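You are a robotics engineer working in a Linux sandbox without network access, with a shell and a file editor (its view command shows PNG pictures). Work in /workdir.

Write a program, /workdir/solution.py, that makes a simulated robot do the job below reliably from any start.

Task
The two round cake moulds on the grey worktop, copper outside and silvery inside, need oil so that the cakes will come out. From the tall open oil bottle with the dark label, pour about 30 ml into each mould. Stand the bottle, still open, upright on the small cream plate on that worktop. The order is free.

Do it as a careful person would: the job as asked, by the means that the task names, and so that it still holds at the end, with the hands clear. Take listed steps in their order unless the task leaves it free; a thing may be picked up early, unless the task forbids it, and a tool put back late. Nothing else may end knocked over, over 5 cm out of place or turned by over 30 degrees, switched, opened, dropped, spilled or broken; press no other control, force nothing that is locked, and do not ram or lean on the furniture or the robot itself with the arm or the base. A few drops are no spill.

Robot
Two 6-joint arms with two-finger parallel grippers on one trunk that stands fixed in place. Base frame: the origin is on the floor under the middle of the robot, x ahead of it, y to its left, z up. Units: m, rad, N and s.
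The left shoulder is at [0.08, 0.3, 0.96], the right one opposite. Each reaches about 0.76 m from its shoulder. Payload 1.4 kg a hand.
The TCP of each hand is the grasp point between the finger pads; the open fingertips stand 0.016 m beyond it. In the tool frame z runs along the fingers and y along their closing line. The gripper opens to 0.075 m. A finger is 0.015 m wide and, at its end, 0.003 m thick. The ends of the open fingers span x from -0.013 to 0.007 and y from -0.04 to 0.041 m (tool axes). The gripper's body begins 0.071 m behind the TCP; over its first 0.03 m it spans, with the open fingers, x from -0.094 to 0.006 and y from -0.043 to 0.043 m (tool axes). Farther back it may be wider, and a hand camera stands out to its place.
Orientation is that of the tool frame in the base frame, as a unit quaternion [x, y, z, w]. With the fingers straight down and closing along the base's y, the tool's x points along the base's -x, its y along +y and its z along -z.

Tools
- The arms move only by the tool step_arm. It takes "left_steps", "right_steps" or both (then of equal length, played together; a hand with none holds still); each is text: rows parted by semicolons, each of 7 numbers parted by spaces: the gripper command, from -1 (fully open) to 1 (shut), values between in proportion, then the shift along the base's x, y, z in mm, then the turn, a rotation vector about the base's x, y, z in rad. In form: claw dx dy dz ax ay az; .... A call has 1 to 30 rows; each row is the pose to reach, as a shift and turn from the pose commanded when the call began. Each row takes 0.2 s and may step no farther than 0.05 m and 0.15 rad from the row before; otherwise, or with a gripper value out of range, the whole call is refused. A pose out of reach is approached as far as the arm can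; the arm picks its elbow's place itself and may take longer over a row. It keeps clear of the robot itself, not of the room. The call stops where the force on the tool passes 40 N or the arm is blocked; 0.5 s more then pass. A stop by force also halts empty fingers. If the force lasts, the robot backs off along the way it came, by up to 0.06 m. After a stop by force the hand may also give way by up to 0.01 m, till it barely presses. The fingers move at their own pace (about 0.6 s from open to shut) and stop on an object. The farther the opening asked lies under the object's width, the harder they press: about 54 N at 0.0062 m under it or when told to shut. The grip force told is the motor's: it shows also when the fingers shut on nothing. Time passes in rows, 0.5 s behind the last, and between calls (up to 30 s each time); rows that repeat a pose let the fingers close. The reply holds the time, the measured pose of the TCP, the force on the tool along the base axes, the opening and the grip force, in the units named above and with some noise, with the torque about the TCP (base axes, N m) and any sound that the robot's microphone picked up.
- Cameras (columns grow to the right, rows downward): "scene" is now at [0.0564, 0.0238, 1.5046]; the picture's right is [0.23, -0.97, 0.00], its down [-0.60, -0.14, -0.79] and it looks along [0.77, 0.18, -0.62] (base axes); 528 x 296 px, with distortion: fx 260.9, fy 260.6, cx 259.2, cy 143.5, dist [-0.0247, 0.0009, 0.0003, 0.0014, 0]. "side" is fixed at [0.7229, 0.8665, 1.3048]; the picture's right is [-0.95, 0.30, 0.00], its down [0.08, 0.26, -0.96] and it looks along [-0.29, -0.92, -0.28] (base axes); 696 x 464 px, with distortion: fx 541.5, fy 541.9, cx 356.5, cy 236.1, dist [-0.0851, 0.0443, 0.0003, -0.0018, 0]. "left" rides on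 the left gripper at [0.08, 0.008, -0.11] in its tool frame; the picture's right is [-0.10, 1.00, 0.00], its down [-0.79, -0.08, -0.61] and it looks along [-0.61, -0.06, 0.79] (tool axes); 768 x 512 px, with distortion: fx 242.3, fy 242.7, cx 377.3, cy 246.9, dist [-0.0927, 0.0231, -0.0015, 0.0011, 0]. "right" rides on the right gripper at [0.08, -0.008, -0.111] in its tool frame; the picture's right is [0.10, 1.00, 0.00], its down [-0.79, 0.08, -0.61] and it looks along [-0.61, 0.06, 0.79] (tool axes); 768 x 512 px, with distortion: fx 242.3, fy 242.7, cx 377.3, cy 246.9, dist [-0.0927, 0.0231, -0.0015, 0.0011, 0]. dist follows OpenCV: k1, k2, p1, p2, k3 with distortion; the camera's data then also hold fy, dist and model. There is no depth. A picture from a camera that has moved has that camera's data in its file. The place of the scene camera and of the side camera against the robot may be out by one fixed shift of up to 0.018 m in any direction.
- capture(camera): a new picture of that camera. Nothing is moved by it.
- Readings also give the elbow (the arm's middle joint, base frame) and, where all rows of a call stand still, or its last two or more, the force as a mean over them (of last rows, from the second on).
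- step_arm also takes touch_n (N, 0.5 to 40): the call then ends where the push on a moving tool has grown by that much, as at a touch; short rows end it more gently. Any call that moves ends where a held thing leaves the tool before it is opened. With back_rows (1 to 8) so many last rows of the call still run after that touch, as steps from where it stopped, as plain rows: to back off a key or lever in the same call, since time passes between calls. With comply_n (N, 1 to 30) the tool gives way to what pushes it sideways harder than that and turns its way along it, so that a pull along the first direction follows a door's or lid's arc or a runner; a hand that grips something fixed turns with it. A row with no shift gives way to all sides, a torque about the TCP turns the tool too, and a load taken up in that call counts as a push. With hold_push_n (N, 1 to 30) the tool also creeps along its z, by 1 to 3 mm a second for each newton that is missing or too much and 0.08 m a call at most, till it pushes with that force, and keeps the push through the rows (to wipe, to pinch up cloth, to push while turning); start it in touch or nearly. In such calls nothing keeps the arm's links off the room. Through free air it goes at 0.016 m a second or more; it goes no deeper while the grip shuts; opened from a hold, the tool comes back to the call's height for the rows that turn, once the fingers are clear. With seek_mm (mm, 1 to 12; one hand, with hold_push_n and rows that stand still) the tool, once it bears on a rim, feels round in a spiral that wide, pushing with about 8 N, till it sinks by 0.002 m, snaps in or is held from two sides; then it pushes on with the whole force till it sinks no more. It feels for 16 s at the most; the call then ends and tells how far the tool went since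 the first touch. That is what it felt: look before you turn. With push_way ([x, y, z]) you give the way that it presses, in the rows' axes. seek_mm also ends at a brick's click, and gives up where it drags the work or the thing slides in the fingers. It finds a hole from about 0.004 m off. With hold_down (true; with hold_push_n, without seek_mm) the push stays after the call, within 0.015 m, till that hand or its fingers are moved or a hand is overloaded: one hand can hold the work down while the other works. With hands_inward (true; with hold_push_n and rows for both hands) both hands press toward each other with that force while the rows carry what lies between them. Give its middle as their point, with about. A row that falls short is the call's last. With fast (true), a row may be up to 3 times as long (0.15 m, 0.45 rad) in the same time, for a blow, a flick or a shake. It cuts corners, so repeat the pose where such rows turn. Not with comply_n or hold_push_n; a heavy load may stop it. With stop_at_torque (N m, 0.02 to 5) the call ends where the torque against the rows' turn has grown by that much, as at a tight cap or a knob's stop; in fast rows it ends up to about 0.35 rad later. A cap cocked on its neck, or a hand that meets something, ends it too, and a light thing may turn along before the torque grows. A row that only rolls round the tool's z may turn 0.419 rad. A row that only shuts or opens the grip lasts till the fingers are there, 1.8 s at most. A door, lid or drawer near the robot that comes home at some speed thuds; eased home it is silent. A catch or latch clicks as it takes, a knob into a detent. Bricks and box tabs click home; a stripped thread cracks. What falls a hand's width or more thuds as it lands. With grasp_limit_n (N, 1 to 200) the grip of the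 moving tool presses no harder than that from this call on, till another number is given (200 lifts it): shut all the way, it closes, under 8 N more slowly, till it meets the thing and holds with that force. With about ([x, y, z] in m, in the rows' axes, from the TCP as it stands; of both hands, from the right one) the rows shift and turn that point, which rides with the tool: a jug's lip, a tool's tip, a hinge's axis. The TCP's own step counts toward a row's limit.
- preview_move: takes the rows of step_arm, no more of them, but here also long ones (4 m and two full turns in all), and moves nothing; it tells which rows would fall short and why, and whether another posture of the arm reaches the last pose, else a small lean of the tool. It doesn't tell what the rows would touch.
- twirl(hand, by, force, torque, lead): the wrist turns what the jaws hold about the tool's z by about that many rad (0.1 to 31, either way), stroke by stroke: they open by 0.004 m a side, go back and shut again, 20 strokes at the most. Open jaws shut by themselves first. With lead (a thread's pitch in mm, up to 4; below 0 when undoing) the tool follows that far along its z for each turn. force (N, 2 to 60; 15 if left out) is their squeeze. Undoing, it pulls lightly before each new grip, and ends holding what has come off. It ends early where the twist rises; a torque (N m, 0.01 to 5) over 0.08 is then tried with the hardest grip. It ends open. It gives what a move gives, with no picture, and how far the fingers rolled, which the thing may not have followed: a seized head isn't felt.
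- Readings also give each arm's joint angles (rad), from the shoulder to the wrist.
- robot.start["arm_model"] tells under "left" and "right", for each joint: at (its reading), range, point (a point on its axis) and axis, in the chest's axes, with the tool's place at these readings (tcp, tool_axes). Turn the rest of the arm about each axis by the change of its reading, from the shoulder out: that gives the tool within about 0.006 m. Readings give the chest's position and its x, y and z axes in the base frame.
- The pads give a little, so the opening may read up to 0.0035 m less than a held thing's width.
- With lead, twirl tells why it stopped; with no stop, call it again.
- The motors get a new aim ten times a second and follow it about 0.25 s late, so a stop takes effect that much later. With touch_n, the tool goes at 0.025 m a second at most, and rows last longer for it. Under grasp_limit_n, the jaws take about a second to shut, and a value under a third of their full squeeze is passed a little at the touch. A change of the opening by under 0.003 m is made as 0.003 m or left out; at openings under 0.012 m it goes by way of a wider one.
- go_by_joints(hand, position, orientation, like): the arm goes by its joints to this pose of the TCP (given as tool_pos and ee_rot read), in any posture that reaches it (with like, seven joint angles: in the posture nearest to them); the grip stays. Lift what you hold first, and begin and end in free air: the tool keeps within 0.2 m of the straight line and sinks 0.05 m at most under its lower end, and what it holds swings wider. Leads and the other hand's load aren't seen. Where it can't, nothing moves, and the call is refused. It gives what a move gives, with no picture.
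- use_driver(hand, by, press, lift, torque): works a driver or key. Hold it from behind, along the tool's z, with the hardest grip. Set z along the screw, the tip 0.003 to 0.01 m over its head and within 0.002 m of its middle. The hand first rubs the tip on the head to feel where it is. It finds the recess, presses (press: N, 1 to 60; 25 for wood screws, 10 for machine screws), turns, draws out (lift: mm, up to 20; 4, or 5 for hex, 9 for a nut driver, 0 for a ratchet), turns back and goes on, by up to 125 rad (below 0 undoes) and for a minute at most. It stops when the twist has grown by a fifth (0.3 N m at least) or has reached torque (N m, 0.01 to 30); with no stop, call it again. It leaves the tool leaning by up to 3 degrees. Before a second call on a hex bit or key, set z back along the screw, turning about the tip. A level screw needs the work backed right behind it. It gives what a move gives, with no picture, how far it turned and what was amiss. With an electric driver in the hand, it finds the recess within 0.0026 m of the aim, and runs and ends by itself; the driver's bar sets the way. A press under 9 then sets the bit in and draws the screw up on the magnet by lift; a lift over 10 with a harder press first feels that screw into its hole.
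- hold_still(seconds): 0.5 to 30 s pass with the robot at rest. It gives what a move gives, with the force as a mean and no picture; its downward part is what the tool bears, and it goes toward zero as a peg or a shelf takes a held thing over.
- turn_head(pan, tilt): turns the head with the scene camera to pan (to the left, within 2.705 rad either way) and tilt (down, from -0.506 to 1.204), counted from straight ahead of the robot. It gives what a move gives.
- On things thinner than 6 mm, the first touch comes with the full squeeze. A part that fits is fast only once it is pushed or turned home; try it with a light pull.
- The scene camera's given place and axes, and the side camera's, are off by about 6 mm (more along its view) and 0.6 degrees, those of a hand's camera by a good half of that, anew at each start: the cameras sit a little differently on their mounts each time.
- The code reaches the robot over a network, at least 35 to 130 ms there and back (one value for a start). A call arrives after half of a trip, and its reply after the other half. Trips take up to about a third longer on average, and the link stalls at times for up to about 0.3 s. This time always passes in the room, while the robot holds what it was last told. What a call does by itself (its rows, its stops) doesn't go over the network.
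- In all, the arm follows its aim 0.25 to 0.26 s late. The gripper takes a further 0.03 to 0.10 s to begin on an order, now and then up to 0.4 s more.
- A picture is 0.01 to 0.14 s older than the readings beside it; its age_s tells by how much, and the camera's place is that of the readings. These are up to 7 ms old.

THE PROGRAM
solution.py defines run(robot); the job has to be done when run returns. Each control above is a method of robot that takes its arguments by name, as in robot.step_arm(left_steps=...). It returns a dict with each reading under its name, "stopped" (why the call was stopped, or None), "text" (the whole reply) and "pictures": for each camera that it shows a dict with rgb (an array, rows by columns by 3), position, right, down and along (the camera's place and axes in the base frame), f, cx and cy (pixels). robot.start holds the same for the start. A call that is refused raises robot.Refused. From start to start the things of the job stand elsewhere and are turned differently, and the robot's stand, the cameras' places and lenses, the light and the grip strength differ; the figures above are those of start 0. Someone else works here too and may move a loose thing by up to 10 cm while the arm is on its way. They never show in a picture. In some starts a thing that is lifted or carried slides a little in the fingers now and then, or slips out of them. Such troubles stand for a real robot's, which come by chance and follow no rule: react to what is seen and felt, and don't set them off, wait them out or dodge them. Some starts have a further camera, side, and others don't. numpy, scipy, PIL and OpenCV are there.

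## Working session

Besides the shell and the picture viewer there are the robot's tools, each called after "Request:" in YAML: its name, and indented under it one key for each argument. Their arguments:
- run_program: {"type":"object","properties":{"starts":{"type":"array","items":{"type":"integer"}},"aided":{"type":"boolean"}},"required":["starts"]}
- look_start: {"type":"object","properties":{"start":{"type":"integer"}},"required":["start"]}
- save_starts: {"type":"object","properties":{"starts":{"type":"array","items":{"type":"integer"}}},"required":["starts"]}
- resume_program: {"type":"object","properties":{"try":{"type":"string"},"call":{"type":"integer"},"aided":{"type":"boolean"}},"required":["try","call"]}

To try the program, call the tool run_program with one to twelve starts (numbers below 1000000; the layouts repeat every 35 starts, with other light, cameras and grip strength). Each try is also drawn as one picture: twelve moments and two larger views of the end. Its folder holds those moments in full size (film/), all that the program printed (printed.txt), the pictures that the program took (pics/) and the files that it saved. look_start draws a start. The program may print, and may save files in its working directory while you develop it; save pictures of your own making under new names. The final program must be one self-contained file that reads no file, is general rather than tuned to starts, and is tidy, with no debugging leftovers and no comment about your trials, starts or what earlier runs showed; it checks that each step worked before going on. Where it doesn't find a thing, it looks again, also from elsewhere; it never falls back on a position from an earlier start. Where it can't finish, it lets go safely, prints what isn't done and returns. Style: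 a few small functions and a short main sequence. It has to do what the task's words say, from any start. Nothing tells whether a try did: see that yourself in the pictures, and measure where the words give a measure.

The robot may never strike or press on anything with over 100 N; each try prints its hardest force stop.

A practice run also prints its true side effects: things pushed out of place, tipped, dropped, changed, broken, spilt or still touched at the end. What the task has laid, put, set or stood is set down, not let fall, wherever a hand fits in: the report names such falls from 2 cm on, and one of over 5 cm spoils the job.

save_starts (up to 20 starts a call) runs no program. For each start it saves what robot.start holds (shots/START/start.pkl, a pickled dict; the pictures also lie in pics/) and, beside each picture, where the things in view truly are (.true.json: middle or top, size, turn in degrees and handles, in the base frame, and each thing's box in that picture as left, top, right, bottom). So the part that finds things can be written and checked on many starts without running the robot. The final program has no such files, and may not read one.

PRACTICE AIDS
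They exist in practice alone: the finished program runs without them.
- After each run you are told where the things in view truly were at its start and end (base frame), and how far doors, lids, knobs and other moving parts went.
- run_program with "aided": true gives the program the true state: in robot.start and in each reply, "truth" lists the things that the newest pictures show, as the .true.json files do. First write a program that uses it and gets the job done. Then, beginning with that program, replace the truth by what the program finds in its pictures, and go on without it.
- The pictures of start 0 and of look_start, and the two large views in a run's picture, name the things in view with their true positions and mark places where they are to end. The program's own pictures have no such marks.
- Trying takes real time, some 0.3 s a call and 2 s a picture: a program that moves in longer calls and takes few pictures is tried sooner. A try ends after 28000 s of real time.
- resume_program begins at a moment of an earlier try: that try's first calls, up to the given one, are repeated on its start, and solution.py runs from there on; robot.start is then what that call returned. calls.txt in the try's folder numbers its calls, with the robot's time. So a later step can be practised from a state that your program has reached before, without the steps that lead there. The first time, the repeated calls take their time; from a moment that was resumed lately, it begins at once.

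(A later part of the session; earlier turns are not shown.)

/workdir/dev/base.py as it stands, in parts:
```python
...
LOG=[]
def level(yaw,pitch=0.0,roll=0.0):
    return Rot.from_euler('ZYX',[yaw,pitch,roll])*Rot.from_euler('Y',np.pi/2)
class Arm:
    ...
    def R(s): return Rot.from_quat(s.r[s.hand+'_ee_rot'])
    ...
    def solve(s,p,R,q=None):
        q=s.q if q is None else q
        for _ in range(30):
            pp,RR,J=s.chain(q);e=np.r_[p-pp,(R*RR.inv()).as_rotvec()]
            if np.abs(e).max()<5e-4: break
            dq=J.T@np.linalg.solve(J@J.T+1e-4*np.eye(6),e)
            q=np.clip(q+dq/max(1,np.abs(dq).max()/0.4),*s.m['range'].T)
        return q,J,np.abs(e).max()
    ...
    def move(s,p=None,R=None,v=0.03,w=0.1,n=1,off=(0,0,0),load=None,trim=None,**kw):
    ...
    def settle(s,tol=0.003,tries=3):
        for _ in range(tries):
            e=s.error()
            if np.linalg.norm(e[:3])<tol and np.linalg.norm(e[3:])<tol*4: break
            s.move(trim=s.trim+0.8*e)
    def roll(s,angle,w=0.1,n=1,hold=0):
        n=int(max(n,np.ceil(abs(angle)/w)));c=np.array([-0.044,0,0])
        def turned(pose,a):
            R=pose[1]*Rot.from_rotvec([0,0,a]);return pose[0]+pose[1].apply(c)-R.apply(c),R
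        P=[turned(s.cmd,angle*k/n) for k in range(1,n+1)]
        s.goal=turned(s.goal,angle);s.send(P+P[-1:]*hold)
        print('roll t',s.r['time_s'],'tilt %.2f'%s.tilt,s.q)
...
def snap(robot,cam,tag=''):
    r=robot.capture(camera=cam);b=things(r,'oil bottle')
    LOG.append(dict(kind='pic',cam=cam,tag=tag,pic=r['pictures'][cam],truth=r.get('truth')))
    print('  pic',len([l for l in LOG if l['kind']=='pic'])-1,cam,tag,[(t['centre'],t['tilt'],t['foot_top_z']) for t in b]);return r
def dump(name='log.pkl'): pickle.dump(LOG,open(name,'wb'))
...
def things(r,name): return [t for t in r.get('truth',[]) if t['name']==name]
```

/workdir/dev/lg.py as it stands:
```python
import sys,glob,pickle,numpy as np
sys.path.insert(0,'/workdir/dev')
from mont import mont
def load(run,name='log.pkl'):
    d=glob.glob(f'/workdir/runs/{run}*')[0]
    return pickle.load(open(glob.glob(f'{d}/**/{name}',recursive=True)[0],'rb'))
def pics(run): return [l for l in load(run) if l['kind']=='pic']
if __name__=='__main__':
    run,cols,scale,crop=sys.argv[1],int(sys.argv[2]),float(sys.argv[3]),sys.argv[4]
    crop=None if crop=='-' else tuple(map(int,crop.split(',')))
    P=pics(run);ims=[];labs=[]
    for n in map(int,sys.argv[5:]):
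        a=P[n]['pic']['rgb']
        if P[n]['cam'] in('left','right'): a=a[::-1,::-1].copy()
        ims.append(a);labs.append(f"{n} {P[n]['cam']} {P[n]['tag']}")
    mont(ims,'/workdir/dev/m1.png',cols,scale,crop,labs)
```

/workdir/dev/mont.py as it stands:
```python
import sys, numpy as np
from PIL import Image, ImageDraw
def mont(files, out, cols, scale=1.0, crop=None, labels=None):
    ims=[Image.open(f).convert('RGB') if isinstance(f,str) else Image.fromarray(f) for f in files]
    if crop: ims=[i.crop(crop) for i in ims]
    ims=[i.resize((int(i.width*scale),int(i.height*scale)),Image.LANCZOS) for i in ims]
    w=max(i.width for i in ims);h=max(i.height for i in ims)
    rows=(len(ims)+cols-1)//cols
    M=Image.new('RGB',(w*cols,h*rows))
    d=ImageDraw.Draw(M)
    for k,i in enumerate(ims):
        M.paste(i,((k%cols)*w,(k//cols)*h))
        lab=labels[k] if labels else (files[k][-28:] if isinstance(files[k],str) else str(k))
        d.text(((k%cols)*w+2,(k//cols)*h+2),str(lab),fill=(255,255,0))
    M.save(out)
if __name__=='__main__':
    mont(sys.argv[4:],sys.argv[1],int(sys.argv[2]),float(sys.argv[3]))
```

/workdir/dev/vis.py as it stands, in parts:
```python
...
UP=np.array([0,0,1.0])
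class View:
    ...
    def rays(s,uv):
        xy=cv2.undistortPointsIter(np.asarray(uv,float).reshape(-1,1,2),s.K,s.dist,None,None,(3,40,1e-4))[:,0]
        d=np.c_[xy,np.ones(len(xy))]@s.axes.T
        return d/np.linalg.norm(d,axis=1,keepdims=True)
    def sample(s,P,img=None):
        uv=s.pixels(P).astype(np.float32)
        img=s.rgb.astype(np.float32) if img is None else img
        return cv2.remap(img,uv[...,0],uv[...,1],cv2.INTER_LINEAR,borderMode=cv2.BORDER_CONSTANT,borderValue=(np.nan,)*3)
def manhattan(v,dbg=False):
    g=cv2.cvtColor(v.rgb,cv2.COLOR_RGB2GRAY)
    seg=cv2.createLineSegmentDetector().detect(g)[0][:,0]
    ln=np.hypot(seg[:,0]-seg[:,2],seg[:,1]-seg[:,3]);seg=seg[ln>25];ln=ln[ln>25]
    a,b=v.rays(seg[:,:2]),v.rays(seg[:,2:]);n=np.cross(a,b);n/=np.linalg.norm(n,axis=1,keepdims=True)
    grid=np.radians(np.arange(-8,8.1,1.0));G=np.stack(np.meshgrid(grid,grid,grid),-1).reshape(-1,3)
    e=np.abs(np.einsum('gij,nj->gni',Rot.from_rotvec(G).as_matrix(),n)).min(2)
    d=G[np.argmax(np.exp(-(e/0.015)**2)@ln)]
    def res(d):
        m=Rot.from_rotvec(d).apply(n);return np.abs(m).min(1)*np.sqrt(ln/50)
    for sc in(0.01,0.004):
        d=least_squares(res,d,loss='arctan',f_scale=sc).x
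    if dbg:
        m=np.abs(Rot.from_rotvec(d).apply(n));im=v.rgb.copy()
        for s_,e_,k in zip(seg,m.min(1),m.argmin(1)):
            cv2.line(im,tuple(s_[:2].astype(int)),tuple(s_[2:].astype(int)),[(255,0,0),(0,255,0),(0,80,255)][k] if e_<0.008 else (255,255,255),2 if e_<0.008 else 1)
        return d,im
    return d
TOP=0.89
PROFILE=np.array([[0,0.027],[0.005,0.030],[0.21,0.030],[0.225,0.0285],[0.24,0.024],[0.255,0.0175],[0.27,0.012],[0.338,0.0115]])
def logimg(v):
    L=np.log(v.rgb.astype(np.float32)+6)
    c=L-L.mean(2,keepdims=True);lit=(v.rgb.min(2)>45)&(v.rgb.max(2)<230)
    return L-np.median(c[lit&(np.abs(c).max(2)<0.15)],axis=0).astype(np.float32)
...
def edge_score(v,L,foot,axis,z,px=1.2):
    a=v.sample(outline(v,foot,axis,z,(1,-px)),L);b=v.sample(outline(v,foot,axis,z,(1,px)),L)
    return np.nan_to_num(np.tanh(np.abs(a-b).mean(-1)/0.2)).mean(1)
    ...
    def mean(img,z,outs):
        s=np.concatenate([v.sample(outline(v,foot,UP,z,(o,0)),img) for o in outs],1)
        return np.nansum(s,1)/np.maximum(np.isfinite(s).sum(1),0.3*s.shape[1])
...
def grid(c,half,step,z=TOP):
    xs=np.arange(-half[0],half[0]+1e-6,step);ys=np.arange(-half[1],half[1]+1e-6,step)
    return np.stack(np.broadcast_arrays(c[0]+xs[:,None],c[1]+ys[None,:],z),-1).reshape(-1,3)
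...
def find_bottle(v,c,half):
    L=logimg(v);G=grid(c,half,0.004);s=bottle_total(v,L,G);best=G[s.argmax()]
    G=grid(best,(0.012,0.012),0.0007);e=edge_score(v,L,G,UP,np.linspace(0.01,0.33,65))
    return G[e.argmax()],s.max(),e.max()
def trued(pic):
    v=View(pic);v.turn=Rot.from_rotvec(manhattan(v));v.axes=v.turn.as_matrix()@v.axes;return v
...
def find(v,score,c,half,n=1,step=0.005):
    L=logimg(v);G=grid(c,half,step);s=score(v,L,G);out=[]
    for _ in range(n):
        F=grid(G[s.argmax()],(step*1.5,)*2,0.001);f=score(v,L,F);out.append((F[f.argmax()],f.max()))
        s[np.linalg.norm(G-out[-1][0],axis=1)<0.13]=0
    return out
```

View /workdir/dev/m1.png

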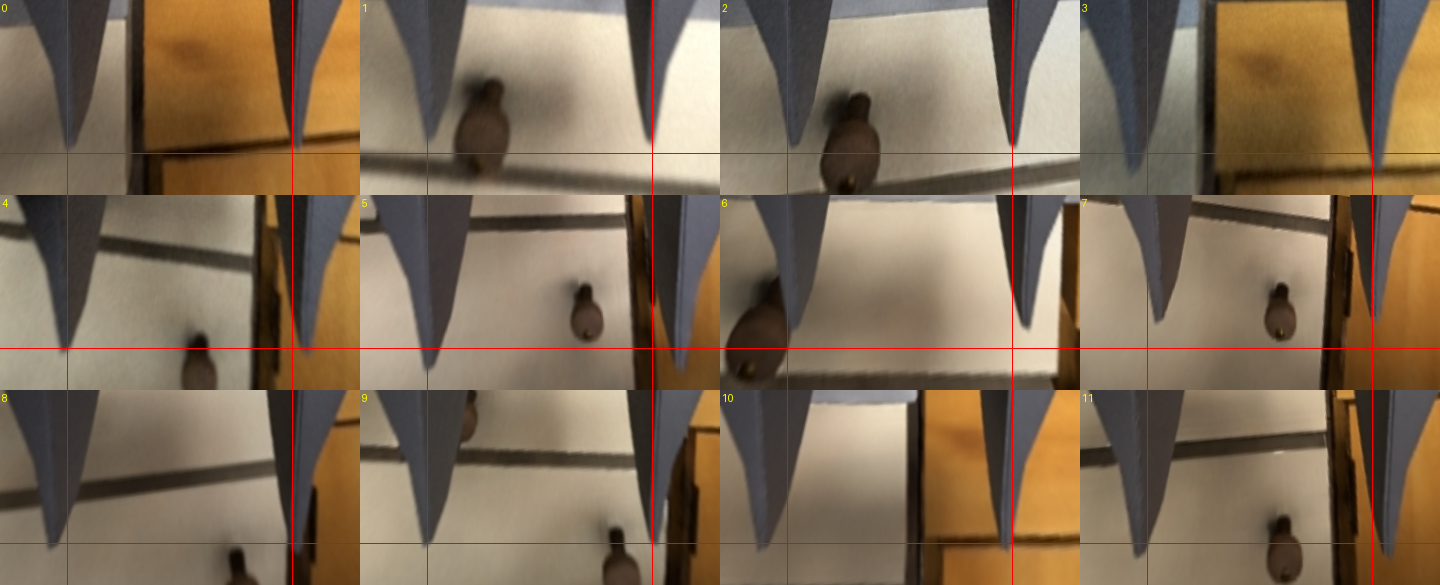

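```bash
cd /workdir && python3 - <<'E'
s=open('dev/vis.py').read()
a=s.index('def manhattan');b=s.index('TOP=0.89')
s=s[:a]+'''def manhattan(v,prior=None,hand=False,span=8):
    g=cv2.cvtColor(v.rgb,cv2.COLOR_RGB2GRAY)
    seg=cv2.createLineSegmentDetector().detect(g)[0][:,0]
    ln=np.hypot(seg[:,0]-seg[:,2],seg[:,1]-seg[:,3]);keep=ln>20
    if hand:
        x,y=(((seg[:,:2]+seg[:,2:])/2-v.K[:2,2])/v.K[0,0]).T
        keep&=np.abs(x)>np.where(y>-0.2,0.8,0.5)
    seg=seg[keep];ln=ln[keep]
    n=np.cross(v.rays(seg[:,:2]),v.rays(seg[:,2:]));n/=np.linalg.norm(n,axis=1,keepdims=True)
    prior=np.zeros(3) if prior is None else prior
    g=np.radians(np.arange(-span,span+0.1,1.0));G=prior+np.stack(np.meshgrid(g,g,g),-1).reshape(-1,3)
    e=np.abs(n@Rot.from_rotvec(G).as_matrix().transpose(0,2,1)).min(2)
    d=G[np.argmax(np.exp(-(e/0.015)**2)@ln)]
    for sc in(0.012,0.008,0.005,0.005):
        m=Rot.from_rotvec(d).apply(n);k=np.abs(m).argmin(1);r=m[np.arange(len(m)),k];J=np.cross(m,np.eye(3)[k])
        w=ln/50/(1+(r/sc)**2)**2;pw=(0.004/np.radians(span/3))**2
        d=d+np.linalg.solve((J.T*w)@J+pw*np.eye(3),-(J.T*w)@r+pw*(prior-d))
    return d
FINGER=np.array([[-0.019,0.0375,-0.009],[-0.007,0.0375,0.011],[0.006,0.0375,0.016],[0.006,0.039,0.016],[0.006,0.043,-0.008],[0.006,0.052,-0.035]])
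def cube(half,step):
    g=np.arange(-half,half+1e-9,step);return np.stack(np.meshgrid(g,g,g),-1).reshape(-1,3)
def mount_shift(v,p,R):
    t=np.r_[np.linspace(0,1.9,10),2.5,np.linspace(3.05,5,10)]
    line=np.stack([np.interp(t,np.arange(6),c) for c in FINGER.T],1)
    out=np.where(t[:,None]<2,[0,-1,0],np.where(t[:,None]>3,[0,1,0],[0,0,2.5]))
    line,out=(np.r_[a,a*[1,-1,1]] for a in(line,out))
    g=logimg(v).mean(2);best=np.zeros(3)
    for half,step in((0.012,0.001),(0.0015,0.00025)):
        S=best+cube(half,step);w=step*0.7+0.0005
        a,b=(v.sample(p+(line+k*w*out-S[:,None])@R.as_matrix().T,g) for k in(1,-1))
        sc=np.tanh((a-b)/1.0).mean(1);best=S[sc.argmax()]
    return best,sc.max()
'''+s[b:]
s=s.replace('''    G=grid(best,(0.012,0.012),0.0007);e=edge_score(v,L,G,UP,np.linspace(0.01,0.33,65))
''','''    G=grid(best,(0.012,0.012),0.0007);e=edge_score(v,L,G,UP,np.linspace(0.01,0.21,65))
''')
open('dev/vis.py','w').write(s)
E
cat > dev/t6.py <<'E'
import sys,time; sys.path.insert(0,'/workdir/dev')
from lg import *; from vis import *
np.set_printoptions(precision=1,suppress=True,linewidth=170)
for s in range(12):
    D=pickle.load(open(f'shots/{s}/start.pkl','rb'));v=View(D['pictures']['right'])
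    b,sc=mount_shift(v,np.array(D['right_tool_pos']),Rot.from_quat(D['right_ee_rot']));print(s,b*1000,round(sc,2),end=' | ')
print();k=-1;prior=None
for l in load('005'):
    if l['kind']=='move': last=l['r']
    else:
        k+=1;v=View(l['pic'])
        if k<3: print(mount_shift(v,np.array(last['right_tool_pos']),Rot.from_quat(last['right_ee_rot']))[0]*1000)
        if l['cam']=='right': prior=manhattan(v,prior,True,8 if prior is None else 3);print(k,np.degrees(prior),end=' ')
E
python3 dev/t6.py
cat > dev/exp.py <<'E'
class Hand(Arm):
    turn=None;mount=np.zeros(3)
    @property
    def T(s): return Rot.from_rotvec(np.zeros(3) if s.turn is None else s.turn)
    def go(s,p,R,**kw): s.move(p,s.T.inv()*R,trim=np.zeros(6),**kw)
    def look(s,tag='',mount=False):
        r=snap(s.robot,s.hand,tag);v=View(r['pictures'][s.hand])
        if mount: s.mount,sc=mount_shift(v,s.p,s.R);print('mount',s.mount*1000,sc)
        s.turn=manhattan(v,s.turn,True,8 if s.turn is None else 3);print('turn',np.degrees(s.turn))
        v.at=s.p+s.T.apply(v.at-s.p+s.R.apply(s.mount));v.axes=s.T.as_matrix()@v.axes
        LOG[-1].update(at=v.at,axes=v.axes,p=s.p,R=(s.T*s.R).as_quat(),turn=s.turn,mount=s.mount,q=s.q,t=s.r['time_s'])
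        return v
PITCH=np.radians(4);H=0.127
def bpose(yaw,tilt=0,lean=0): return Rot.from_euler('ZYX',[yaw,lean,-tilt])*level(0,PITCH)
def along(z): return level(0,PITCH).inv().apply([0,0,z-H])
def head(robot,tag):
    r=snap(robot,'scene',tag);return trued(r['pictures']['scene']),r
def terr(r,p,name): return min([(p-t['centre'])[:2]*1000 for t in r['truth'] if name in t['name']] or [np.zeros(2)],key=np.linalg.norm).round()
def survey(v,r):
    b,sc,e=find_bottle(v,(0.68,-0.05),(0.22,0.45))
    M=find(v,mould_score,(0.65,0),(0.25,0.55),3);Pl=find(v,plate_score,(0.65,0),(0.25,0.55),2)
    print('SURVEY B',terr(r,b,'oil'),'%.2f'%sc,'M',*['%s %.2f'%(terr(r,p,'mould'),f) for p,f in M[:2]],'(%.2f)'%M[2][1],'P',terr(r,Pl[0][0],'plate'),'%.2f (%.2f)'%(Pl[0][1],Pl[1][1]))
    return b,sorted([p for p,f in M[:2]],key=lambda p:p[1]),Pl[0][0]
def pick(robot):
    A=Hand(robot,'right');L=Hand(robot,'left')
    A.move([0.31,-0.36,0.98]);A.go([0.36,-0.38,1.12],level(0.5,0.85))
    L.move([0.31,0.33,0.95]);L.move([0.26,0.46,0.97])
    robot.turn_head(pan=0.0,tilt=0.72)
    b,M,P=survey(*head(robot,'survey'))
    A.look('over')
    yaw=np.arctan2(b[1]+0.3,b[0]-0.06)*0.6;u=np.array([np.cos(yaw),np.sin(yaw),0])
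    A.go(b-0.19*u+(H+0.02)*UP,level(yaw,PITCH));v=A.look('far',True)
    b,sc,e=find_bottle(v,b,(0.11,0.11));print('FAR',sc,e,terr(LOG[-1],b,'oil'))
    A.go(b-0.075*u+(H+0.01)*UP,level(yaw,PITCH));A.settle();v=A.look('near')
    b,sc,e=find_bottle(v,b,(0.02,0.02));print('NEAR',sc,e,terr(LOG[-1],b,'oil'))
    A.move(b-0.055*u+H*UP,A.T.inv()*level(yaw,PITCH));A.settle(0.002)
    A.move(b+0.002*u+H*UP,v=0.015);A.settle(0.002);A.look('in')
    A.grip=1;A.move(n=5);A.look('shut')
    A.move(load=5.6);A.go(A.goal[0]+[0,0,0.08],bpose(yaw),v=0.015);A.look('lifted')
    return A,L,M,P
def gauge_pics(A,m,yaw,tag,combos):
    p=m+Rot.from_euler('Z',yaw).apply([0,-0.21,0.235])
    for tilt,lean in combos:
        A.go(p,bpose(yaw,np.radians(tilt),np.radians(lean)));A.move(n=5);A.look(f'{tag} {tilt} {lean}')
E
cat > dev/mk.sh <<'E'
#!/bin/sh
cat /workdir/dev/base.py /workdir/dev/vis.py /workdir/dev/exp.py - > /workdir/solution.py
E
chmod +x dev/mk.sh; dev/mk.sh <<'E'
def run(robot):
  try:
    A,L,M,P=pick(robot)
    m=np.array(sorted(things(robot.start,'copper cake mould'),key=lambda t:t['centre'][1])[0]['centre']);m[2]=TOP
    yaw=-0.15
    gauge_pics(A,m,yaw,'g0',[(0,0),(35,0),(50,-5),(50,5),(50,0)])
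    for k,tilt in enumerate((93,95)):
        A.go(m+[0,-0.015,0.205],bpose(yaw,np.radians(86)),off=along(0.338));A.settle(0.006);A.look('pre')
        if k==0: survey(*head(robot,'pre'))
        now=lambda:np.degrees(np.arccos((A.T*A.R).apply(along(H+1))[2]))
        A.roll(np.radians(now()-90),hold=3);A.look('90')
        A.roll(np.radians(now()-tilt),hold=15);print('TILT',now());A.look(f'pour {tilt}')
        A.roll(np.radians(12),hold=3)
        gauge_pics(A,m,yaw,f'g{k+1}',[(50,0),(35,0),(20,0)])
    head(robot,'end')
  finally: dump()
E
```

```text
0 [ 1.8  0.8 -5.5] 0.35 | 1 [ 3.5 -0.5 -5.2] 0.36 | 2 [ 4.   0.5 -9.2] 0.46 | 3 [-3.7 -1.5 -3.2] 0.33 | 4 [-3.2  1.8  0.3] 0.33 | 5 [  9.3  -0.5 -13.5] 0.3 | 6 [5.  3.3 6. ] 0.36 | 7 [10.5  1.8  0.5] 0.31 | 8 [ 3.  -1.5  4.5] 0.3 | 9 [ 1.3 -0.5 -4.2] 0.3 | 10 [-3.2 -4.7 -2. ] 0.31 | 11 [1.3 1.5 3.5] 0.32 | 
[ 0.5  1.  -4.5]
0 [2.2 0.6 0.1] [ 0.3  1.3 -4.5]
1 [2.3 0.6 0.2] [0.3 2.5 0.8]
2 [2.1 0.6 0.8] 3 [2.3 0.6 0.4] 4 [2.1 0.8 0.3] 5 [2.1 1.  0.2] 6 [ 2.2 -0.8 -0.3] 9 [ 2.3 -0.7 -0.3] 10 [ 2.1 -0.8 -0.2] 11 [ 1.9 -0.2 -0. ] 12 [ 1.8 -1.  -0.1] 13 [ 1.8 -0.9 -0.3] 14 [ 2.1 -0.8 -0.4] 15 [ 2.3 -0.8 -0. ] 16 [ 2.4 -0.7 -0.2] 17 [ 2.3 -0.7 -0.2] 18 [ 2.3 -0.6 -0.3] 19 [ 2.3 -0.6 -0.3] 
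```

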